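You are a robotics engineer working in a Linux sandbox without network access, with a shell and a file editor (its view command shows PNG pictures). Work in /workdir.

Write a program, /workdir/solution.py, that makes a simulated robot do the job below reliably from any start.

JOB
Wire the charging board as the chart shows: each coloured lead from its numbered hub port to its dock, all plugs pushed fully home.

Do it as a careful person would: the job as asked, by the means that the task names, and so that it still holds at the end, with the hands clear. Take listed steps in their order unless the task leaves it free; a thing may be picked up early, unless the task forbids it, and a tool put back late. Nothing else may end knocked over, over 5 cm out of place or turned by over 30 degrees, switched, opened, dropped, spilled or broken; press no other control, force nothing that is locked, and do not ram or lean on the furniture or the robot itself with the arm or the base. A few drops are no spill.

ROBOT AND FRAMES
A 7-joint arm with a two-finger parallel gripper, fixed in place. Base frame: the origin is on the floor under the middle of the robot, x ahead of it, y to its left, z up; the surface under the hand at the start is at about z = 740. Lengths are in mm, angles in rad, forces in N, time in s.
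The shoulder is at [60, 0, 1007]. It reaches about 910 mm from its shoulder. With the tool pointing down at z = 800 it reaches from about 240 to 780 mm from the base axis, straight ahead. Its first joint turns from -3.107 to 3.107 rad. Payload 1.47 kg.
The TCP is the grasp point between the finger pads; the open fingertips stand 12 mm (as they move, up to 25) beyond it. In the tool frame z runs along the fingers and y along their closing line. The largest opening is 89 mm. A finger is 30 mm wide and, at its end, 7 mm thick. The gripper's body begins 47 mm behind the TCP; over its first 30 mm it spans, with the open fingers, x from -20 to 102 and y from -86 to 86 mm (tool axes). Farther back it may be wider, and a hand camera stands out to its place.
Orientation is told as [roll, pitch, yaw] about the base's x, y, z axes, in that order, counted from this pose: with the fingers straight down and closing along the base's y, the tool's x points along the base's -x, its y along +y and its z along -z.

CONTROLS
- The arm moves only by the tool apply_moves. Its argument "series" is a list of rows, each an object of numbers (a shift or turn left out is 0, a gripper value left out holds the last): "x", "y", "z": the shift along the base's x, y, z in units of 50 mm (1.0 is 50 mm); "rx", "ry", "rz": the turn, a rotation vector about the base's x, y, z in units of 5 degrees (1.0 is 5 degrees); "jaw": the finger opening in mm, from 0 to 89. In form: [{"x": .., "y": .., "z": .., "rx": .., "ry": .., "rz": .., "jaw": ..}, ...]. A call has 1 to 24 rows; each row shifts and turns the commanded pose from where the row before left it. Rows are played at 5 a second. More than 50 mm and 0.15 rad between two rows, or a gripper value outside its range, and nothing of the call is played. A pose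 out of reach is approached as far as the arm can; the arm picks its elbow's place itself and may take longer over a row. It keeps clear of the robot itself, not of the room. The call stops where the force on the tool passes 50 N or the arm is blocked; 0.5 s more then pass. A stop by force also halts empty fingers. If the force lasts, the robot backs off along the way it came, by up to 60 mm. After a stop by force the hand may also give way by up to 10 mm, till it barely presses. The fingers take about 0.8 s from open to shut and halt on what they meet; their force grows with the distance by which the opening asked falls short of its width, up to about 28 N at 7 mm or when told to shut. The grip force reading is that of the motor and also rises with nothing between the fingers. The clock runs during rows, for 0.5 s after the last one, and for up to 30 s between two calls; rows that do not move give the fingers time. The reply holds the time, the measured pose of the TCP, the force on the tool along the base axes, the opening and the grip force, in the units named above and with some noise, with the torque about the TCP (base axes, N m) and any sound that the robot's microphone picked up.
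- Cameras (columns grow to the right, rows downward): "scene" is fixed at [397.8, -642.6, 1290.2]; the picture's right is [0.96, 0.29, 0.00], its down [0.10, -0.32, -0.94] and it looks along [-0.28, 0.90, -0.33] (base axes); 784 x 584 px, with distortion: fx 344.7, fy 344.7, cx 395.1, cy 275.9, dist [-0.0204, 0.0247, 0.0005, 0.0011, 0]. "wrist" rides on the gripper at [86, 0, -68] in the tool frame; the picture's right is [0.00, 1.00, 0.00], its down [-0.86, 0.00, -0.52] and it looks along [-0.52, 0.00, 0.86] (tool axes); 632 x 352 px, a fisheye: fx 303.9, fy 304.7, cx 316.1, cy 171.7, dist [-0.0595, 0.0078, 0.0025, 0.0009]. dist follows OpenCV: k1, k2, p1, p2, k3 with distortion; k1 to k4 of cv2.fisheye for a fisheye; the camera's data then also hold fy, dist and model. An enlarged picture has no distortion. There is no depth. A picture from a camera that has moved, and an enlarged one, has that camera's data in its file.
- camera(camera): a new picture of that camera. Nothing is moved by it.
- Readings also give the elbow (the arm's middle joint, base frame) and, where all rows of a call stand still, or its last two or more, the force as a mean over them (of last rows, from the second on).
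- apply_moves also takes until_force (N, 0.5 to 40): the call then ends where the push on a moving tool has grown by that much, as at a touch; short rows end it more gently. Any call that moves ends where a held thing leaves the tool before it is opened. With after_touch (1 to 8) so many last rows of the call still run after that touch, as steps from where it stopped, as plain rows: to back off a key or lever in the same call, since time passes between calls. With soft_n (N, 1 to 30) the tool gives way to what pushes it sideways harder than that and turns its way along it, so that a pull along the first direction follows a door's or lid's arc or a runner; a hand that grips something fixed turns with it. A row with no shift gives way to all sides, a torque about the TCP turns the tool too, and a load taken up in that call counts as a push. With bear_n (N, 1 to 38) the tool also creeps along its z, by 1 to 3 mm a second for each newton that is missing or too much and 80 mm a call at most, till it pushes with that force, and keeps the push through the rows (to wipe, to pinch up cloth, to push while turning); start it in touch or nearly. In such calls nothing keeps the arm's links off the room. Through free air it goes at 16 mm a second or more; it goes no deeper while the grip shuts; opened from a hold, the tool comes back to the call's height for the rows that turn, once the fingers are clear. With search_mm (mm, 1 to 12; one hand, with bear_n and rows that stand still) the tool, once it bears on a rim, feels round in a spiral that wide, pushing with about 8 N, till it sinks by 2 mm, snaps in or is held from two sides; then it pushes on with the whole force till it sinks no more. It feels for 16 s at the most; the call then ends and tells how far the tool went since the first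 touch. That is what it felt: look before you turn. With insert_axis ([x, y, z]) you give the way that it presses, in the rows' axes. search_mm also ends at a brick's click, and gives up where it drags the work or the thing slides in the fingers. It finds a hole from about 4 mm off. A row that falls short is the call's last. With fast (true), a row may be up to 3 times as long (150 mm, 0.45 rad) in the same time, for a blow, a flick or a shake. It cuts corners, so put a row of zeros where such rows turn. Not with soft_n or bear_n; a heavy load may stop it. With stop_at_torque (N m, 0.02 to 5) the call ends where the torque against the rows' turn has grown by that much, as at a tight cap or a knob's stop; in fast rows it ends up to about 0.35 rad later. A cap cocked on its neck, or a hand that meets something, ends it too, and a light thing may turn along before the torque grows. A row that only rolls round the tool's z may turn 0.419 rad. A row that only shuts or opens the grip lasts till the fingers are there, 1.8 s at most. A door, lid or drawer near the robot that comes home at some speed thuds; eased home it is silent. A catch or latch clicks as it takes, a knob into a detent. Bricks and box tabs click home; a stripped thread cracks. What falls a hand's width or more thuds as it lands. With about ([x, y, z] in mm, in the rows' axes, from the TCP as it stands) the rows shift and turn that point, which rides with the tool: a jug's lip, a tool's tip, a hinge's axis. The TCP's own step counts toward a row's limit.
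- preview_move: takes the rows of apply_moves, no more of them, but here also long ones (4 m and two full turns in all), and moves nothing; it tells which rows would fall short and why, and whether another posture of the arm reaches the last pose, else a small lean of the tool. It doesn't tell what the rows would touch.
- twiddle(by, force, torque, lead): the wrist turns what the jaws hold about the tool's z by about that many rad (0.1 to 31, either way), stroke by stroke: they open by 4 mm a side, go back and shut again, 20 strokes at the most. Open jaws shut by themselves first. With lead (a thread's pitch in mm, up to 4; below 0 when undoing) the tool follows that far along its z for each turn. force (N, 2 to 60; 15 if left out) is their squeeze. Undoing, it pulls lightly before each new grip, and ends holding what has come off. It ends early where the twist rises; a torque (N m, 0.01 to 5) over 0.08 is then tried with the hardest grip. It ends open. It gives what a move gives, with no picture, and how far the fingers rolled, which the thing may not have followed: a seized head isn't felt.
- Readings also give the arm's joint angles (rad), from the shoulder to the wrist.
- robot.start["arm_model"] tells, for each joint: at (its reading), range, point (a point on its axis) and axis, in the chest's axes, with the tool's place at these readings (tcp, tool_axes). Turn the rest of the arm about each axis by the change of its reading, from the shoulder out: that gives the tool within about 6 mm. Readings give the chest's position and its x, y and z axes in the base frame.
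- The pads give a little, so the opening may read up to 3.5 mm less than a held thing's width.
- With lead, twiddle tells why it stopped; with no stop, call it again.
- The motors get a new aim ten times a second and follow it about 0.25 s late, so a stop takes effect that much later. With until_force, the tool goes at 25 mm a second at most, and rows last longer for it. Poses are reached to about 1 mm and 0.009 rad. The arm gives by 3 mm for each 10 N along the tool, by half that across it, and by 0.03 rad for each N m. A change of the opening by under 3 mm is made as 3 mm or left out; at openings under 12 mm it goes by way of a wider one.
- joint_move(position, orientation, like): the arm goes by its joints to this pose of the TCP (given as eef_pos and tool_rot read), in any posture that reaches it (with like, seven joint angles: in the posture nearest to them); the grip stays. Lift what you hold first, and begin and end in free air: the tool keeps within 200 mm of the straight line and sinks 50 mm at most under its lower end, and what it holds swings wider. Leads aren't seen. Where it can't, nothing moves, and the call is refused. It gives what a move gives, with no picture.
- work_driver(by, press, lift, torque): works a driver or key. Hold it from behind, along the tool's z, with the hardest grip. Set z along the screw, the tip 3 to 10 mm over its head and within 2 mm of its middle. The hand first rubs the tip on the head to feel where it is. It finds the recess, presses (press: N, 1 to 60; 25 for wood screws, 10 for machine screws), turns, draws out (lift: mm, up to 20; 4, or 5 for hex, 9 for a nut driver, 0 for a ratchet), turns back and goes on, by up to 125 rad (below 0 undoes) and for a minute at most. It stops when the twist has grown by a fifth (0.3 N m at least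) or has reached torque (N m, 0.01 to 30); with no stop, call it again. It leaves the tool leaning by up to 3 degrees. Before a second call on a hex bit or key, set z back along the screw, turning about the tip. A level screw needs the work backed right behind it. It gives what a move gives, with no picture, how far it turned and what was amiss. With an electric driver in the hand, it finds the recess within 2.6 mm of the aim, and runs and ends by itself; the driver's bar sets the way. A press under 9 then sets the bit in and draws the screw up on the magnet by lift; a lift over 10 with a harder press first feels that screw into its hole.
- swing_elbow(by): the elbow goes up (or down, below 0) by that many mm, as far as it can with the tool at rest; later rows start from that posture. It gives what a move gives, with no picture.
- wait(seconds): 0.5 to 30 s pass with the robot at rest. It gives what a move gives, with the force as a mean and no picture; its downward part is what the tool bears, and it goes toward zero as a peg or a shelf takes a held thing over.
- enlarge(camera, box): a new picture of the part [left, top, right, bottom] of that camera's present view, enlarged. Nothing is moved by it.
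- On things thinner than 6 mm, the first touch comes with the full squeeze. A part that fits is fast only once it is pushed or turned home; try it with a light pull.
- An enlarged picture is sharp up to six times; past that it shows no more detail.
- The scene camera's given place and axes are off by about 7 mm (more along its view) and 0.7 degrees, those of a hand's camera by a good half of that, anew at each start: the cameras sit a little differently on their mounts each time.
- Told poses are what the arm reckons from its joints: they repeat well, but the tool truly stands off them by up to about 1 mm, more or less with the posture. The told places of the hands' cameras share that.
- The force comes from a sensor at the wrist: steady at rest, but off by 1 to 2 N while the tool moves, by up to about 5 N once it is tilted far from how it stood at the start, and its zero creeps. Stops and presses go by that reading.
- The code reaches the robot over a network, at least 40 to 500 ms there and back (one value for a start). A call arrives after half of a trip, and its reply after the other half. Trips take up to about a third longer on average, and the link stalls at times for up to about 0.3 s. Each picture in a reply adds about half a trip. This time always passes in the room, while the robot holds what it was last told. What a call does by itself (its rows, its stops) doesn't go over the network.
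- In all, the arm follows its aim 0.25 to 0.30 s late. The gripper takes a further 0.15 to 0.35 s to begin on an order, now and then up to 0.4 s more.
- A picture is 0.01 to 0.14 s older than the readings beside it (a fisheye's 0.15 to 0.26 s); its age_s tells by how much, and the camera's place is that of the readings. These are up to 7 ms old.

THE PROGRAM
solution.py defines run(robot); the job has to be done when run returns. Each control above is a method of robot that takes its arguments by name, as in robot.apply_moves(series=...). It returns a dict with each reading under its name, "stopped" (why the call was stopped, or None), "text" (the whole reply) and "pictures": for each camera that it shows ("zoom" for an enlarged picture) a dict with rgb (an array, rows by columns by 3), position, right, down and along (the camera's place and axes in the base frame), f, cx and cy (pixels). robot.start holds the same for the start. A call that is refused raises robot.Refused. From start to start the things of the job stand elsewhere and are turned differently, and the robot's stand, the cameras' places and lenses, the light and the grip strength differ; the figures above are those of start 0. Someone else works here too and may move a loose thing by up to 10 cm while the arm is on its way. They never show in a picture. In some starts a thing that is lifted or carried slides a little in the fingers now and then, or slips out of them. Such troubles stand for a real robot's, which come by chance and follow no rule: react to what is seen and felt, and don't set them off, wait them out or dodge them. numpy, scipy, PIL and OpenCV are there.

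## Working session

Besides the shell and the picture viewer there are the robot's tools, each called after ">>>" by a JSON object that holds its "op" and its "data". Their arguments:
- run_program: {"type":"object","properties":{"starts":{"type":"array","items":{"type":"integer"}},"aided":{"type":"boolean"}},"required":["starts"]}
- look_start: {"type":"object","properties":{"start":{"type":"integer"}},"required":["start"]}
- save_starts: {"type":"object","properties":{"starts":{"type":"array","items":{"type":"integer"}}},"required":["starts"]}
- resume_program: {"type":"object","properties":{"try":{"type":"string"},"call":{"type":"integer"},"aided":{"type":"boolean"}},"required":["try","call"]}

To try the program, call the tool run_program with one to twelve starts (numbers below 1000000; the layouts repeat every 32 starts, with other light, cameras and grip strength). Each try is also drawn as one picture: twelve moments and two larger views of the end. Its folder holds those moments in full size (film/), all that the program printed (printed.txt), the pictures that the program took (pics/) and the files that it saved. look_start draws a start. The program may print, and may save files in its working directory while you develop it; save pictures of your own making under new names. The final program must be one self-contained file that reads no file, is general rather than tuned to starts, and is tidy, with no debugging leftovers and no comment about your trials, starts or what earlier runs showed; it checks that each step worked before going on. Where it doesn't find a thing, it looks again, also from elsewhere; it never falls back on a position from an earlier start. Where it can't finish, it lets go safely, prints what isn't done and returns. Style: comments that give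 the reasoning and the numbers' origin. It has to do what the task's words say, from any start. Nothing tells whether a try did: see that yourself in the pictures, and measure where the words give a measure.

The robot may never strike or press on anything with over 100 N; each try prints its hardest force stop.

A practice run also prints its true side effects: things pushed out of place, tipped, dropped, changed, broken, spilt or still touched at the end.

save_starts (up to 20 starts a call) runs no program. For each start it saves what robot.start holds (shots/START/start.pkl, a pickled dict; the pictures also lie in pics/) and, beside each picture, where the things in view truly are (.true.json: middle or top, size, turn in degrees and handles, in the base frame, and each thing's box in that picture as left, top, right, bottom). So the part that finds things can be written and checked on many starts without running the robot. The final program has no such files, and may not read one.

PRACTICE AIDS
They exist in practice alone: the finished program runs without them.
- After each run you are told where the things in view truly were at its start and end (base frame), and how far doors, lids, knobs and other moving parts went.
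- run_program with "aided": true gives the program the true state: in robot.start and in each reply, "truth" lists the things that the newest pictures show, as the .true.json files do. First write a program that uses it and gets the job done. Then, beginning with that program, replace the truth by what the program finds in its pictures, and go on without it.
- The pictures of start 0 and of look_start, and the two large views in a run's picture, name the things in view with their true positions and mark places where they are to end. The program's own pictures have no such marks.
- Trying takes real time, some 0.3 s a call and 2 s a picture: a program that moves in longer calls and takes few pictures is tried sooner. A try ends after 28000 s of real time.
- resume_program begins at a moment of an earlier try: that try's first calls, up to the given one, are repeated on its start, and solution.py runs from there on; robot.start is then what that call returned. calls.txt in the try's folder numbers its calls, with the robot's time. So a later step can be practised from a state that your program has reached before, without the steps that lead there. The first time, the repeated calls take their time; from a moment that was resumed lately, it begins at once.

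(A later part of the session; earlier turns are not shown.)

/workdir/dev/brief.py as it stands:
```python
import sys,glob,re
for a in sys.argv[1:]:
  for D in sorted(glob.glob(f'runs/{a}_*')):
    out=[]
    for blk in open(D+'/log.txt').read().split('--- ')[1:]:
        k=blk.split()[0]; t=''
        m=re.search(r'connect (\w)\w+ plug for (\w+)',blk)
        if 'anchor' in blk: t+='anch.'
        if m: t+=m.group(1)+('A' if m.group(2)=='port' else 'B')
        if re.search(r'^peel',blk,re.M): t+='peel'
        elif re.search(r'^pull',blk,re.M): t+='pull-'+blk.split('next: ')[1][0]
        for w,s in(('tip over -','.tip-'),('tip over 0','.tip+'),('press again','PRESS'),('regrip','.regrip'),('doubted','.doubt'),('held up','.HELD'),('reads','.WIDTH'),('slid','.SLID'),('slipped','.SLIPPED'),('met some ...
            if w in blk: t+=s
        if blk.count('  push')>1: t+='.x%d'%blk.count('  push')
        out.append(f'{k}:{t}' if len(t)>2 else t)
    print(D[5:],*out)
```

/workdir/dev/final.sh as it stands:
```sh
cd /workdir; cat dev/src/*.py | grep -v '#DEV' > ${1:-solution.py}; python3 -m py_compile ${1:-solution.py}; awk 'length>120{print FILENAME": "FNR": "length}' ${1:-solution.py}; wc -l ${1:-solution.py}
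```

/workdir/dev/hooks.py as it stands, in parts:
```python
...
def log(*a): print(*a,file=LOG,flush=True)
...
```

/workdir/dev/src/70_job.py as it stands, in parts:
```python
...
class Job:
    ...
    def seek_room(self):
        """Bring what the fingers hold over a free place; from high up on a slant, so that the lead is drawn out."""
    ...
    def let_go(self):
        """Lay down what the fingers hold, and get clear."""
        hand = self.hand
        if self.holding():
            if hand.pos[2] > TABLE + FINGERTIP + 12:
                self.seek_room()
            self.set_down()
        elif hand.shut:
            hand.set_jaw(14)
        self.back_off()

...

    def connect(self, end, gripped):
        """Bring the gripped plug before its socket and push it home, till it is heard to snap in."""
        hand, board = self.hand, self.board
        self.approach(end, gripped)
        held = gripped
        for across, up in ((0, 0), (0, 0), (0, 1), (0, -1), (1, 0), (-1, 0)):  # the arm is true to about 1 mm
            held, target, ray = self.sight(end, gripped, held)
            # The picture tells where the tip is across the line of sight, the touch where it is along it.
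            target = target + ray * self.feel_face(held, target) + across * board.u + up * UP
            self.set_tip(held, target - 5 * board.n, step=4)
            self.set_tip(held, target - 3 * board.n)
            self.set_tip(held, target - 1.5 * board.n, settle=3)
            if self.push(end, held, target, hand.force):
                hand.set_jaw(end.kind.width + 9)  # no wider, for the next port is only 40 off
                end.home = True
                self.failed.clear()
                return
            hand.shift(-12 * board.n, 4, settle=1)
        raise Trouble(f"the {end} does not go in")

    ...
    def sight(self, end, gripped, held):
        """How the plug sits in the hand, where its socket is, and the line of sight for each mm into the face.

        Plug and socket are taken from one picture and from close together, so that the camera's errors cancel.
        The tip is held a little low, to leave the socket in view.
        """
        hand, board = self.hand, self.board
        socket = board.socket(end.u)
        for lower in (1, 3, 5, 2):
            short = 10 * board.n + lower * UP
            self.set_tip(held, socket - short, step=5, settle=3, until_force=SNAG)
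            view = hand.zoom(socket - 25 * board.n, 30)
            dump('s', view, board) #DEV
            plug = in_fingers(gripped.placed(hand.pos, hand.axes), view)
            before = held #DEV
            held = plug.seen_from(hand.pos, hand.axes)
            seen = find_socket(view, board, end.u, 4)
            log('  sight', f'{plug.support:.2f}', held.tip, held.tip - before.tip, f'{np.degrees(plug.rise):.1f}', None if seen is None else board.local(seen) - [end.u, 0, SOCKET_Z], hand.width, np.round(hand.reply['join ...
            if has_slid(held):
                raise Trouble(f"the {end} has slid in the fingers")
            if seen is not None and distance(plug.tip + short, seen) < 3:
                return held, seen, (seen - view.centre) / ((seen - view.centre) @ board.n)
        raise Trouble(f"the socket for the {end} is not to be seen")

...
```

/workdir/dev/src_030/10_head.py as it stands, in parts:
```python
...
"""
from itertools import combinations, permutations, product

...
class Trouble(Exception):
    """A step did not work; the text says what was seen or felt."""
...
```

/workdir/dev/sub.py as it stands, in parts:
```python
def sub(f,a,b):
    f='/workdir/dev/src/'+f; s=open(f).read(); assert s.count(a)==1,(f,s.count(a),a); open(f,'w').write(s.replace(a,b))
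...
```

>>> {"op": "run_program", "data": {"starts": [144,157,131,155,156,149,139,133,130,128,135,154]}}

```text
start 144: the program ran to its end; ended at 1260 s after 522 calls; force stops 0; side effects: none; picture: runs/031_start144/film.png
truly, at the start (base frame, mm): blue lead middle [452.0, 16.0, 742.0]; blue plug middle [390.0, 134.0, 745.0], turned 15.0 degrees; blue plug middle [448.0, 148.0, 745.0], turned 15.0 degrees; orange lead middle [290.0, 509.0, 743.0]; orange plug middle [340.0, 397.0, 745.0], turned -156.0 degrees; orange plug middle [395.0, 422.0, 746.0], turned -156.0 degrees; green lead middle [337.0, 380.0, 743.0]; green plug middle [338.0, 246.0, 745.0], turned -167.0 degrees; green plug middle [396.0, 260.0, 746.0], turned -167.0 degrees; red lead middle [628.0, 165.0, 743.0]; red plug middle [513.0, 217.0, 745.0], turned 64.0 degrees; red plug middle [541.0, 271.0, 745.0], turned 64.0 degrees; travel toothbrush middle [321.0, 624.0, 915.0], turned -47.0 degrees; face brush middle [408.0, 527.0, 853.0], turned -47.0 degrees
truly, at the end (base frame, mm): blue lead middle [296.0, 391.0, 760.0]; blue plug middle [432.0, 399.0, 780.0], turned -48.0 degrees; blue plug middle [355.0, 478.0, 780.0], turned -46.0 degrees; orange lead middle [322.0, 440.0, 766.0]; orange plug middle [459.0, 370.0, 780.0], turned -49.0 degrees; orange plug middle [267.0, 573.0, 780.0], turned -46.0 degrees; green lead middle [540.0, 181.0, 769.0]; green plug middle [487.0, 341.0, 780.0], turned -46.0 degrees; green plug middle [680.0, 138.0, 780.0], turned 133.0 degrees; red lead middle [466.0, 201.0, 759.0]; red plug middle [515.0, 312.0, 780.0], turned -47.0 degrees; red plug middle [590.0, 231.0, 780.0], turned -46.0 degrees; water flosser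 middle [734.0, 189.0, 907.0], turned -47.0 degrees; lash curler middle [645.0, 283.0, 864.0], turned -47.0 degrees
the blue plug for port 1 has slid in the fingers
Done: all plugs are home.

start 157: the program ran to its end; ended at 1048 s after 458 calls; force stops 0; side effects: none; picture: runs/031_start157/film.png
truly, at the start (base frame, mm): blue lead middle [512.0, 209.0, 743.0]; blue plug middle [386.0, 253.0, 745.0], turned 58.0 degrees; blue plug middle [420.0, 303.0, 746.0], turned 58.0 degrees; orange lead middle [165.0, 523.0, 743.0]; orange plug middle [255.0, 417.0, 745.0], turned -105.0 degrees; orange plug middle [271.0, 475.0, 746.0], turned -105.0 degrees; green lead middle [-5.0, 493.0, 739.0]; green plug middle [123.0, 456.0, 745.0], turned -93.0 degrees; green plug middle [127.0, 515.0, 746.0], turned -93.0 degrees; red lead middle [446.0, 356.0, 743.0]; red plug middle [357.0, 455.0, 745.0], turned 29.0 degrees; red plug middle [410.0, 483.0, 745.0], turned 29.0 degrees; water flosser middle [629.0, 409.0, 907.0], turned -39.0 degrees; lash curler middle [528.0, 490.0, 864.0], turned -39.0 degrees
truly, at the end (base frame, mm): blue lead middle [169.0, 572.0, 760.0]; blue plug middle [302.0, 578.0, 780.0], turned -40.0 degrees; blue plug middle [216.0, 646.0, 780.0], turned -39.0 degrees; orange lead middle [169.0, 579.0, 759.0]; orange plug middle [333.0, 552.0, 780.0], turned -39.0 degrees; orange plug middle [116.0, 729.0, 780.0], turned -37.0 degrees; green lead middle [440.0, 380.0, 771.0]; green plug middle [365.0, 527.0, 780.0], turned -38.0 degrees; green plug middle [582.0, 351.0, 780.0], turned 141.0 degrees; red lead middle [369.0, 380.0, 760.0]; red plug middle [395.0, 502.0, 780.0], turned -39.0 degrees; red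 plug middle [480.0, 432.0, 780.0], turned -40.0 degrees; travel toothbrush middle [163.0, 787.0, 915.0], turned -39.0 degrees; face brush middle [262.0, 702.0, 853.0], turned -39.0 degrees
Done: all plugs are home.

start 131: the program ran to its end; ended at 1113 s after 505 calls; force stops 0; side effects: none; picture: runs/031_start131/film.png
truly, at the start (base frame, mm): blue lead middle [460.0, 178.0, 743.0]; blue plug middle [338.0, 231.0, 745.0], turned 54.0 degrees; blue plug middle [375.0, 278.0, 745.0], turned 54.0 degrees; orange lead middle [218.0, 477.0, 743.0]; orange plug middle [273.0, 356.0, 745.0], turned -142.0 degrees; orange plug middle [321.0, 392.0, 746.0], turned -142.0 degrees; green lead middle [73.0, 616.0, 743.0]; green plug middle [120.0, 491.0, 745.0], turned -146.0 degrees; green plug middle [170.0, 524.0, 746.0], turned -146.0 degrees; red lead middle [558.0, 266.0, 743.0]; red plug middle [465.0, 323.0, 745.0], turned 74.0 degrees; red plug middle [448.0, 351.0, 745.0], turned 85.0 degrees; face brush middle [329.0, 654.0, 853.0], turned -48.0 degrees
truly, at the end (base frame, mm): blue lead middle [223.0, 496.0, 757.0]; blue plug middle [350.0, 525.0, 780.0], turned -48.0 degrees; blue plug middle [275.0, 606.0, 780.0], turned -47.0 degrees; orange lead middle [224.0, 545.0, 761.0]; orange plug middle [377.0, 496.0, 780.0], turned -48.0 degrees; orange plug middle [189.0, 703.0, 780.0], turned -47.0 degrees; green lead middle [456.0, 308.0, 767.0]; green plug middle [404.0, 466.0, 780.0], turned -47.0 degrees; green plug middle [592.0, 259.0, 780.0], turned 132.0 degrees; red lead middle [366.0, 360.0, 758.0]; red plug middle [431.0, 436.0, 780.0], turned -47.0 degrees; red plug middle [504.0, 354.0, 780.0], turned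 -48.0 degrees; water flosser middle [647.0, 309.0, 907.0], turned -48.0 degrees; lash curler middle [560.0, 405.0, 864.0], turned -48.0 degrees
Done: all plugs are home.

start 155: the program ran to its end; ended at 1027 s after 464 calls; force stops 0; side effects: none; picture: runs/031_start155/film.png
truly, at the start (base frame, mm): blue lead middle [558.0, -64.0, 743.0]; blue plug middle [472.0, 38.0, 745.0], turned 27.0 degrees; blue plug middle [526.0, 65.0, 745.0], turned 27.0 degrees; orange lead middle [350.0, 382.0, 743.0]; orange plug middle [431.0, 276.0, 745.0], turned -129.0 degrees; orange plug middle [469.0, 322.0, 746.0], turned -129.0 degrees; green lead middle [254.0, 267.0, 743.0]; green plug middle [333.0, 159.0, 745.0], turned -131.0 degrees; green plug middle [372.0, 205.0, 746.0], turned -131.0 degrees; red lead middle [613.0, 127.0, 743.0]; red plug middle [493.0, 168.0, 745.0], turned 68.0 degrees; red plug middle [517.0, 223.0, 745.0], turned 68.0 degrees; lash curler middle [682.0, 212.0, 864.0], turned -52.0 degrees; water flosser middle [762.0, 110.0, 907.0], turned -52.0 degrees; face brush middle [469.0, 478.0, 853.0], turned -52.0 degrees
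truly, at the end (base frame, mm): blue lead middle [347.0, 357.0, 758.0]; blue plug middle [481.0, 347.0, 780.0], turned -53.0 degrees; blue plug middle [412.0, 433.0, 780.0], turned 128.0 degrees; orange lead middle [343.0, 365.0, 757.0]; orange plug middle [506.0, 316.0, 780.0], turned -52.0 degrees; orange plug middle [333.0, 536.0, 780.0], turned 130.0 degrees; green lead middle [548.0, 117.0, 757.0]; green plug middle [530.0, 284.0, 780.0], turned -52.0 degrees; green plug middle [704.0, 64.0, 780.0], turned -52.0 degrees; red lead middle [492.0, 156.0, 759.0]; red plug middle [555.0, 253.0, 780.0], turned -52.0 degrees; red plug middle [622.0, 165.0, 780.0], turned -53.0 degrees; travel toothbrush middle [392.0, 582.0, 915.0], turned -52.0 degrees; face brush middle [469.0, 478.0, 853.0], turned -52.0 degrees
Done: all plugs are home.

start 156: the program ran to its end; ended at 1331 s after 481 calls; force stops 0; side effects: none; picture: runs/031_start156/film.png
truly, at the start (base frame, mm): blue lead middle [533.0, 216.0, 743.0]; blue plug middle [396.0, 230.0, 745.0], turned 78.0 degrees; blue plug middle [422.0, 269.0, 745.0], turned 78.0 degrees; orange lead middle [155.0, 467.0, 743.0]; orange plug middle [272.0, 402.0, 745.0], turned -106.0 degrees; orange plug middle [288.0, 460.0, 746.0], turned -106.0 degrees; green lead middle [-19.0, 560.0, 743.0]; green plug middle [87.0, 478.0, 745.0], turned -115.0 degrees; green plug middle [112.0, 533.0, 746.0], turned -115.0 degrees; red lead middle [502.0, 323.0, 743.0]; red plug middle [375.0, 353.0, 745.0], turned 63.0 degrees; red plug middle [399.0, 408.0, 745.0], turned 63.0 degrees; lash curler middle [525.0, 462.0, 864.0], turned -42.0 degrees; face brush middle [270.0, 686.0, 853.0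], turned -42.0 degrees; water flosser middle [622.0, 375.0, 907.0], turned -42.0 degrees; travel toothbrush middle [175.0, 775.0, 915.0], turned -42.0 degrees
truly, at the end (base frame, mm): blue lead middle [214.0, 501.0, 755.0]; blue plug middle [304.0, 559.0, 780.0], turned -42.0 degrees; blue plug middle [221.0, 631.0, 780.0], turned 139.0 degrees; orange lead middle [165.0, 553.0, 758.0]; orange plug middle [334.0, 533.0, 780.0], turned -42.0 degrees; orange plug middle [126.0, 719.0, 780.0], turned 140.0 degrees; green lead middle [407.0, 345.0, 769.0]; green plug middle [364.0, 506.0, 780.0], turned -42.0 degrees; green plug middle [573.0, 320.0, 780.0], turned -43.0 degrees; red lead middle [359.0, 362.0, 759.0]; red plug middle [394.0, 479.0, 780.0], turned -42.0 degrees; red plug middle [475.0, 405.0, 780.0], turned -42.0 degrees; water flosser middle [622.0, 375.0, 907.0], turned -42.0 degrees; lash curler middle [525.0, 462.0, 864.0], turned -42.0 degrees
Done: all plugs are home.

start 149: the program ran to its end; ended at 1331 s after 505 calls; force stops 0; side effects: none; picture: runs/031_start149/film.png
truly, at the start (base frame, mm): blue lead middle [391.0, 189.0, 743.0]; blue plug middle [264.0, 228.0, 745.0], turned 60.0 degrees; blue plug middle [294.0, 279.0, 745.0], turned 53.0 degrees; orange lead middle [218.0, 559.0, 743.0]; orange plug middle [233.0, 430.0, 745.0], turned -166.0 degrees; orange plug middle [291.0, 445.0, 746.0], turned -166.0 degrees; green lead middle [79.0, 465.0, 743.0]; green plug middle [154.0, 355.0, 745.0], turned -133.0 degrees; green plug middle [195.0, 399.0, 746.0], turned -133.0 degrees; red lead middle [358.0, 253.0, 744.0]; red plug middle [274.0, 355.0, 745.0], turned 30.0 degrees; red plug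 middle [327.0, 382.0, 745.0], turned 28.0 degrees; face brush middle [316.0, 612.0, 853.0], turned -50.0 degrees; travel toothbrush middle [235.0, 714.0, 915.0], turned -50.0 degrees; lash curler middle [536.0, 353.0, 864.0], turned -50.0 degrees
truly, at the end (base frame, mm): blue lead middle [211.0, 448.0, 757.0]; blue plug middle [331.0, 482.0, 780.0], turned -51.0 degrees; blue plug middle [260.0, 565.0, 780.0], turned 130.0 degrees; orange lead middle [211.0, 510.0, 761.0]; orange plug middle [357.0, 451.0, 780.0], turned -51.0 degrees; orange plug middle [178.0, 666.0, 780.0], turned -50.0 degrees; green lead middle [392.0, 279.0, 765.0]; green plug middle [382.0, 420.0, 780.0], turned -50.0 degrees; green plug middle [562.0, 206.0, 780.0], turned -51.0 degrees; red lead middle [358.0, 277.0, 760.0]; red plug middle [408.0, 390.0, 780.0], turned -50.0 degrees; red plug middle [478.0, 304.0, 780.0], turned -50.0 degrees; travel toothbrush middle [235.0, 714.0, 915.0], turned -50.0 degrees; face brush middle [316.0, 612.0, 853.0], turned -50.0 degrees
Done: all plugs are home.

start 139: the program ran to its end; ended at 1151 s after 506 calls; force stops 0; side effects: none; picture: runs/031_start139/film.png
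truly, at the start (base frame, mm): blue lead middle [634.0, 137.0, 743.0]; blue plug middle [502.0, 162.0, 745.0], turned 65.0 degrees; blue plug middle [529.0, 216.0, 745.0], turned 65.0 degrees; orange lead middle [455.0, 447.0, 743.0]; orange plug middle [476.0, 317.0, 745.0], turned -159.0 degrees; orange plug middle [533.0, 337.0, 746.0], turned -159.0 degrees; green lead middle [273.0, 496.0, 743.0]; green plug middle [301.0, 365.0, 745.0], turned -155.0 degrees; green plug middle [355.0, 391.0, 746.0], turned -155.0 degrees; red lead middle [712.0, 124.0, 743.0]; red plug middle [602.0, 200.0, 745.0], turned 44.0 degrees; red plug middle [647.0, 238.0, 745.0], turned 42.0 degrees
truly, at the end (base frame, mm): blue lead middle [415.0, 381.0, 761.0]; blue plug middle [535.0, 422.0, 780.0], turned -49.0 degrees; blue plug middle [461.0, 504.0, 780.0], turned -49.0 degrees; orange lead middle [416.0, 453.0, 766.0]; orange plug middle [561.0, 392.0, 780.0], turned -50.0 degrees; orange plug middle [377.0, 602.0, 780.0], turned -48.0 degrees; green lead middle [636.0, 200.0, 769.0]; green plug middle [588.0, 361.0, 780.0], turned -48.0 degrees; green plug middle [772.0, 151.0, 780.0], turned 131.0 degrees; red lead middle [569.0, 214.0, 760.0]; red plug middle [614.0, 332.0, 780.0], turned -49.0 degrees; red plug middle [686.0, 248.0, 780.0], turned -49.0 degrees; travel toothbrush middle [433.0, 651.0, 915.0], turned -49.0 degrees; face brush middle [516.0, 551.0, 853.0], turned -49.0 degrees
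Done: all plugs are home.

start 133: the program ran to its end; ended at 1138 s after 514 calls; force stops 0; side effects: none; picture: runs/031_start133/film.png
truly, at the start (base frame, mm): blue lead middle [372.0, 123.0, 743.0]; blue plug middle [294.0, 231.0, 745.0], turned 23.0 degrees; blue plug middle [350.0, 253.0, 745.0], turned 23.0 degrees; orange lead middle [110.0, 496.0, 744.0]; orange plug middle [212.0, 423.0, 745.0], turned -114.0 degrees; orange plug middle [246.0, 465.0, 746.0], turned -114.0 degrees; green lead middle [84.0, 422.0, 744.0]; green plug middle [169.0, 314.0, 745.0], turned -131.0 degrees; green plug middle [200.0, 365.0, 746.0], turned -130.0 degrees; red lead middle [433.0, 314.0, 743.0]; red plug middle [316.0, 371.0, 745.0], turned 56.0 degrees; red plug middle [350.0, 420.0, 745.0], turned 56.0 degrees; lash curler middle [488.0, 416.0, 864.0], turned -43.0 degrees; water flosser middle [583.0, 327.0, 907.0], turned -43.0 degrees; face brush middle [237.0, 645.0, 853.0], turned -43.0 degrees; wiring chart middle [523.0, 629.0, 873.0], turned -33.0 degrees
truly, at the end (base frame, mm): blue lead middle [144.0, 478.0, 759.0]; blue plug middle [269.0, 518.0, 780.0], turned -43.0 degrees; blue plug middle [188.0, 592.0, 780.0], turned 137.0 degrees; orange lead middle [124.0, 506.0, 759.0]; orange plug middle [298.0, 491.0, 780.0], turned -43.0 degrees; orange plug middle [94.0, 682.0, 780.0], turned -42.0 degrees; green lead middle [386.0, 336.0, 768.0]; green plug middle [328.0, 463.0, 780.0], turned 137.0 degrees; green plug middle [532.0, 273.0, 780.0], turned -44.0 degrees; red lead middle [320.0, 321.0, 760.0]; red plug middle [357.0, 436.0, 780.0], turned -43.0 degrees; red plug middle [437.0, 360.0, 780.0],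 turned -43.0 degrees; travel toothbrush middle [144.0, 736.0, 915.0], turned -43.0 degrees; face brush middle [237.0, 645.0, 853.0], turned -43.0 degrees
the fingers met something 3 mm above the table
Done: all plugs are home.

start 130: the program ran to its end; ended at 1290 s after 552 calls; force stops 0; side effects: none; picture: runs/031_start130/film.png
truly, at the start (base frame, mm): blue lead middle [330.0, 220.0, 743.0]; blue plug middle [220.0, 295.0, 745.0], turned 43.0 degrees; blue plug middle [265.0, 335.0, 745.0], turned 43.0 degrees; orange lead middle [155.0, 486.0, 744.0]; orange plug middle [271.0, 418.0, 745.0], turned -106.0 degrees; orange plug middle [287.0, 477.0, 746.0], turned -110.0 degrees; green lead middle [148.0, 488.0, 744.0]; green plug middle [152.0, 353.0, 745.0], turned -164.0 degrees; green plug middle [209.0, 370.0, 746.0], turned -164.0 degrees; red lead middle [441.0, 249.0, 743.0]; red plug middle [353.0, 349.0, 745.0], turned 28.0 degrees; red plug middle [407.0, 377.0, 745.0], turned 28.0 degrees; travel toothbrush middle [230.0, 717.0, 915.0], turned -48.0 degrees; face brush middle [313.0, 617.0, 853.0], turned -48.0 degrees
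truly, at the end (base frame, mm): blue lead middle [212.0, 453.0, 756.0]; blue plug middle [333.0, 488.0, 780.0], turned -49.0 degrees; blue plug middle [260.0, 569.0, 780.0], turned 132.0 degrees; orange lead middle [213.0, 515.0, 761.0]; orange plug middle [360.0, 458.0, 780.0], turned -49.0 degrees; orange plug middle [174.0, 667.0, 780.0], turned -48.0 degrees; green lead middle [445.0, 278.0, 768.0]; green plug middle [387.0, 428.0, 780.0], turned -47.0 degrees; green plug middle [574.0, 220.0, 780.0], turned 132.0 degrees; red lead middle [368.0, 284.0, 759.0]; red plug middle [414.0, 398.0, 780.0], turned -48.0 degrees; red plug middle [486.0, 315.0, 780.0], turned -48.0 degrees; water flosser middle [629.0, 269.0, 907.0], turned -48.0 degrees; lash curler middle [543.0, 366.0, 864.0], turned -48.0 degrees
Done: all plugs are home.

start 128: the program ran to its end; ended at 1283 s after 518 calls; force stops 0; side effects: none; picture: runs/031_start128/film.png
truly, at the start (base frame, mm): blue lead middle [528.0, 60.0, 743.0]; blue plug middle [402.0, 128.0, 745.0], turned 54.0 degrees; blue plug middle [454.0, 152.0, 745.0], turned 61.0 degrees; orange lead middle [287.0, 382.0, 743.0]; orange plug middle [340.0, 255.0, 745.0], turned -118.0 degrees; orange plug middle [368.0, 308.0, 746.0], turned -118.0 degrees; green lead middle [96.0, 504.0, 743.0]; green plug middle [193.0, 412.0, 745.0], turned -121.0 degrees; green plug middle [224.0, 464.0, 746.0], turned -121.0 degrees; red lead middle [548.0, 169.0, 744.0]; red plug middle [477.0, 269.0, 745.0], turned 18.0 degrees; red plug middle [525.0, 308.0, 745.0], turned 18.0 degrees; face brush middle [401.0, 556.0, 853.0], turned -48.0 degrees; lash curler middle [630.0, 306.0, 864.0], turned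 -48.0 degrees; travel toothbrush middle [316.0, 655.0, 915.0], turned -48.0 degrees; wiring chart middle [635.0, 546.0, 873.0], turned -42.0 degrees
truly, at the end (base frame, mm): blue lead middle [303.0, 387.0, 755.0]; blue plug middle [421.0, 427.0, 780.0], turned -48.0 degrees; blue plug middle [347.0, 508.0, 780.0], turned 132.0 degrees; orange lead middle [289.0, 470.0, 759.0]; orange plug middle [448.0, 397.0, 780.0], turned -48.0 degrees; orange plug middle [261.0, 606.0, 780.0], turned -48.0 degrees; green lead middle [526.0, 206.0, 779.0]; green plug middle [475.0, 367.0, 780.0], turned -47.0 degrees; green plug middle [662.0, 159.0, 780.0], turned 132.0 degrees; red lead middle [462.0, 210.0, 760.0]; red plug middle [502.0, 337.0, 780.0], turned 132.0 degrees; red plug middle [574.0, 255.0, 780.0], turned 131.0 degrees; travel toothbrush middle [316.0, 655.0, 915.0], turned -48.0 degrees; face brush middle [401.0, 556.0, 853.0], turned -48.0 degrees
Done: all plugs are home.

start 135: the program ran to its end; ended at 1130 s after 481 calls; force stops 0; side effects: none; picture: runs/031_start135/film.png
truly, at the start (base frame, mm): blue lead middle [385.0, 264.0, 743.0]; blue plug middle [265.0, 322.0, 745.0], turned 51.0 degrees; blue plug middle [303.0, 368.0, 745.0], turned 51.0 degrees; orange lead middle [229.0, 515.0, 743.0]; orange plug middle [318.0, 415.0, 745.0], turned -125.0 degrees; orange plug middle [353.0, 464.0, 746.0], turned -125.0 degrees; green lead middle [82.0, 509.0, 743.0]; green plug middle [181.0, 419.0, 745.0], turned -119.0 degrees; green plug middle [210.0, 471.0, 746.0], turned -119.0 degrees; red lead middle [516.0, 284.0, 743.0]; red plug middle [414.0, 339.0, 745.0], turned 73.0 degrees; red plug middle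 [433.0, 396.0, 745.0], turned 72.0 degrees; travel toothbrush middle [274.0, 694.0, 915.0], turned -49.0 degrees; face brush middle [357.0, 594.0, 853.0], turned -49.0 degrees
truly, at the end (base frame, mm): blue lead middle [242.0, 487.0, 756.0]; blue plug middle [375.0, 464.0, 780.0], turned -50.0 degrees; blue plug middle [302.0, 546.0, 780.0], turned -49.0 degrees; orange lead middle [251.0, 487.0, 765.0]; orange plug middle [402.0, 434.0, 780.0], turned -49.0 degrees; orange plug middle [218.0, 645.0, 780.0], turned -48.0 degrees; green lead middle [474.0, 246.0, 767.0]; green plug middle [428.0, 404.0, 780.0], turned -48.0 degrees; green plug middle [612.0, 193.0, 780.0], turned 131.0 degrees; red lead middle [387.0, 292.0, 760.0]; red plug middle [454.0, 374.0, 780.0], turned -49.0 degrees; red plug middle [526.0, 290.0, 780.0], turned -49.0 degrees; water flosser middle [668.0, 242.0, 907.0], turned -49.0 degrees; lash curler middle [583.0, 340.0, 864.0], turned -49.0 degrees
Done: all plugs are home.

start 154: the program ran to its end; ended at 1128 s after 486 calls; force stops 0; side effects: none; picture: runs/031_start154/film.png
truly, at the start (base frame, mm): blue lead middle [367.0, 311.0, 743.0]; blue plug middle [236.0, 334.0, 745.0], turned 67.0 degrees; blue plug middle [260.0, 389.0, 745.0], turned 67.0 degrees; orange lead middle [203.0, 606.0, 743.0]; orange plug middle [244.0, 479.0, 745.0], turned -149.0 degrees; orange plug middle [296.0, 509.0, 746.0], turned -149.0 degrees; green lead middle [33.0, 627.0, 743.0]; green plug middle [108.0, 516.0, 745.0], turned -133.0 degrees; green plug middle [149.0, 560.0, 746.0], turned -133.0 degrees; red lead middle [556.0, 267.0, 743.0]; red plug middle [445.0, 340.0, 745.0], turned 43.0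 degrees; red plug middle [489.0, 381.0, 745.0], turned 43.0 degrees; water flosser middle [636.0, 349.0, 907.0], turned -44.0 degrees; lash curler middle [544.0, 441.0, 864.0], turned -44.0 degrees
truly, at the end (base frame, mm): blue lead middle [231.0, 511.0, 781.0]; blue plug middle [327.0, 549.0, 780.0], turned 135.0 degrees; blue plug middle [248.0, 625.0, 780.0], turned -44.0 degrees; orange lead middle [201.0, 555.0, 760.0]; orange plug middle [355.0, 521.0, 780.0], turned -45.0 degrees; orange plug middle [156.0, 717.0, 780.0], turned -44.0 degrees; green lead middle [444.0, 339.0, 768.0]; green plug middle [384.0, 492.0, 780.0], turned -43.0 degrees; green plug middle [584.0, 296.0, 780.0], turned 135.0 degrees; red lead middle [380.0, 346.0, 761.0]; red plug middle [413.0, 464.0, 780.0], turned -44.0 degrees; red plug middle [491.0, 386.0, 780.0], turned -44.0 degrees; water flosser middle [636.0, 349.0, 907.0], turned -44.0 degrees; lash curler middle [544.0, 441.0, 864.0], turned -44.0 degrees
Done: all plugs are home.
```

```bash
cd /workdir; cp -r dev/src dev/src_031; python3 dev/brief.py 031; python3 - <<'E'
import glob,re,numpy as np
nom={'barrel':9.5,'USB-A':8.9,'USB-C':6.3}
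for f in sorted(glob.glob('runs/031*/log.txt')):
    kind=None; ff=[]; out=[]
    for l in open(f):
        if l.startswith('  hover'): kind=l.split()[1]
        if l.startswith('  grip'):
            w,x=map(float,l.split()[1:3])
            if w>9: ff.append(x)
        if l.startswith('  push') and kind in nom:
            t=re.findall(r'(-?\d+\.\d)/(-?\d+)(\*?)',l)
            pre=[int(b) for a,b,c in t if not c]; sn=[(float(a),int(b)) for a,b,c in t if c]
            out.append(f"{kind[-1]}{max(pre)}"+(f":{sn[-1][0]-nom[kind]:+.1f}/{sn[-1][1]}" if sn else f":NO@{t[-1][0]}"))
        if l.startswith('---'): last=l.strip()
    print(f.split('/')[1],f'{np.median(ff):.1f}',' '.join(out)); print('    ',last[last.index('seated'):])
E
```

```text
031_start128 1:anch.pull-b 2:pull-r 3:peel oA oB rA rB bA bB gA gB 
031_start130 1:peel 2:peel rA rB 5:pull-o oA oB 8:pull-g gA gB bA bB 
031_start131 bA bB 3:pull-r rB rA gA gB 8:pull-o oA oB 
031_start133 1:anch.oB gB gA oA bA 6:bB.x2 7:rA.MET 8:pull-r rA rB 
031_start135 1:pull-r rA rB gA gB oA oB bA bB 
031_start139 1:peel 2:peel oA oB bA bB rA rB gA gB 
031_start144 1:pull-o oA oB 4:bA.SLID bA rA rB gA gB bB 
031_start149 1:peel rA 3:rB.tip- rB gB oA oB bA bB gA 
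031_start154 rA 2:rB.tip- rB gA gB oA oB bB bA 
031_start155 oA oB bA bB rA rB gB gA 
031_start156 bA bB rA rB 5:pull-g gB gA oA oB 
031_start157 oA oB bA bB rA rB gA gB 
031_start128 28.0 A9:-0.1/16 l9:+0.0/16 A9:+0.3/16 C13:+0.1/17 A14:+0.1/17 C16:+0.3/19 A9:-0.1/17 l11:+0.0/19
     seated 0.95/+0.1/0 0.90/-0.3/-1 0.97/-0.2/0 0.93/-0.7/-0 0.94/-0.1/1 0.96/+0.0/0 0.78/+0.1/-0 0.80/-0.2/0
031_start130 28.0 A11:+0.0/17 C15:+0.1/21 A12:-0.3/20 l21:+0.2/21 A10:+0.1/17 l12:-0.1/16 A10:+0.1/19 C29:+1.3/28
     seated 0.93/+1.3/-0 0.84/+1.0/-1 0.95/+1.2/-1 0.95/+1.4/0 0.95/+1.1/1 0.94/+0.7/0 0.78/+1.0/-1 0.81/+0.9/1
031_start131 27.9 A12:+0.1/18 C16:+0.2/20 C11:+0.2/15 A21:-0.1/22 A12:-0.2/18 l10:+0.1/16 A11:+0.2/15 l16:+0.2/21
     seated 0.95/+1.1/-0 0.89/-0.5/-1 0.97/+1.1/-0 0.95/+0.1/0 0.95/+1.0/1 0.87/+0.4/-0 0.84/+1.2/0 0.83/+0.8/1
031_start133 28.0 l22:-0.1/22 l11:+0.0/17 A9:-0.1/16 A11:-0.2/17 A17:+0.0/21 C14:NO@0.4 C18:-0.1/18 A20:+0.0/21 C14:+0.4/19
     seated 0.91/+0.5/0 0.87/+0.5/-1 0.93/+0.9/0 0.96/+0.4/1 0.91/+0.7/0 0.94/+0.0/-1 0.82/+0.4/-1 0.83/+0.7/1
031_start135 27.9 A9:+0.0/16 C12:+0.2/17 A13:+0.0/16 l12:+0.4/18 A16:+0.3/20 l13:-0.2/17 A12:-0.3/20 C14:+0.4/18
     seated 0.95/+2.0/-0 0.90/+0.8/-1 0.96/+1.8/0 0.95/+1.5/0 0.90/+1.6/0 0.86/+1.0/-1 0.78/+1.4/-1 0.80/+1.5/1
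031_start139 27.9 A14:+0.1/18 l23:-0.3/21 A9:+0.2/17 C12:+0.2/15 A18:+0.3/16 C10:+0.0/15 A17:-0.1/17 l11:+0.0/18
     seated 0.98/-0.1/0 0.87/-0.5/-1 0.97/-0.4/-1 0.90/+0.0/1 0.97/-0.1/1 0.90/-0.6/0 0.84/-0.4/-1 0.80/-0.4/1
031_start144 27.7 A23:+0.0/23 l20:-0.1/22 A30:+0.8/32 A8:+0.0/18 C16:+0.3/21 A9:+0.1/19 l20:+0.3/22 C13:+0.3/18
     seated 0.88/-0.3/-1 0.90/-0.2/-1 0.94/-0.5/-3 0.93/-0.2/0 0.94/-0.0/0 0.92/-0.4/0 0.84/-0.2/-1 0.77/-0.3/1
031_start149 28.0 A10:+0.0/18 C15:+0.0/18 l12:-0.2/15 A14:+0.2/20 l19:-0.2/18 A15:+0.4/16 C20:+0.6/22 A16:-0.1/20
     seated 0.95/+1.0/-0 0.88/+0.5/-1 0.96/+1.2/-1 0.94/+0.8/1 0.96/+1.1/0 0.92/+0.6/-1 0.81/+0.9/-1 0.81/+0.9/1
031_start154 28.0 A14:-0.2/15 C10:-0.1/21 A12:-0.1/19 l20:+0.0/22 A10:+0.3/16 l11:+0.0/16 C12:+0.0/17 A11:+0.4/20
     seated 0.95/+1.2/1 0.84/+1.0/-1 0.96/+1.0/-1 0.94/+0.9/1 0.93/+0.8/0 0.87/+0.7/0 0.83/+1.1/-1 0.81/+1.1/1
031_start155 28.1 A10:+0.1/18 l19:+0.1/23 A16:-0.2/19 C17:+0.1/18 A16:+0.0/16 C19:+0.1/25 l11:+0.1/16 A12:-0.2/16
     seated 0.96/+0.2/-0 0.92/-0.1/-1 0.95/+0.2/-0 0.94/-0.1/1 0.94/+0.3/0 0.96/+0.2/0 0.83/+0.4/-0 0.81/-0.0/1
031_start156 27.8 A11:-0.1/18 C12:+0.5/17 A9:+0.3/17 C16:-0.1/20 l9:+0.3/18 A9:+0.0/17 A14:+0.0/20 l14:+0.1/18
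     seated 0.94/+0.0/1 0.80/+0.1/-0 0.95/+0.1/-1 0.95/+0.2/1 0.95/+0.2/-0 0.93/-0.3/-0 0.85/+0.2/-1 0.82/-0.6/1
031_start157 26.1 A19:-0.2/18 l10:-0.1/15 A15:-0.2/18 C12:+0.0/17 A13:+0.0/20 C12:+0.0/19 A9:+0.1/17 l9:-0.4/19
     seated 0.97/+0.8/-1 0.88/+0.1/-1 0.95/+0.2/0 0.91/+0.4/0 0.93/+0.7/1 0.91/+0.4/-0 0.83/+0.6/-0 0.81/+0.7/-0
```

```bash
cd /workdir; python3 - <<'E'
import sys; sys.path.insert(0,'dev')
from sub import sub
sub('10_head.py','from itertools import','from contextlib import suppress\nfrom itertools import')
sub('70_job.py','''                self.seek_room()
''','''                with suppress(Trouble):  # with no free place to be had, it is laid down where it is
                    self.seek_room()
''')
sub('70_job.py','''raise Trouble(f"the {end} has slid in the fingers")''','''raise Trouble(f"the {end} is not seen to sit right in the fingers")''')
sub('70_job.py','''    def connect(self, end, gripped):
        """Bring the gripped plug before its socket and push it home, till it is heard to snap in."""''','''    def connect(self, end, gripped):
        """Bring the gripped plug before its socket and push it home; after a miss, look and aim anew."""''')
E
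sh dev/final.sh; python3 -m pyflakes solution.py 2>/dev/null; python3 dev/lint.py 2>&1 | grep -v "no method Survey" | head; grep -n -i -E "\blog\(|dump\(|#DEV|pickle|open\(|truth|trial|earlier run|start [0-9]|debug|TODO" solution.py; md5sum solution.py; grep -n "print(" solution.py
```

```text
1618 solution.py
unused [] [] set()
bb77ed9d3c5753bda4df93fc5f8e6fc8  solution.py
267:            print(trouble)
402:                print(trouble)
458:            print(trouble)
1121:                print(trouble)
1140:            print(f"the {end} is no longer seen to be home")
1612:        print(trouble)
1614:        print("Not done: no lead is wired.")
1616:        print("Done: all plugs are home.")
1618:        print("Not done:", ", ".join(str(end) for end in job.ends if not end.home))
```

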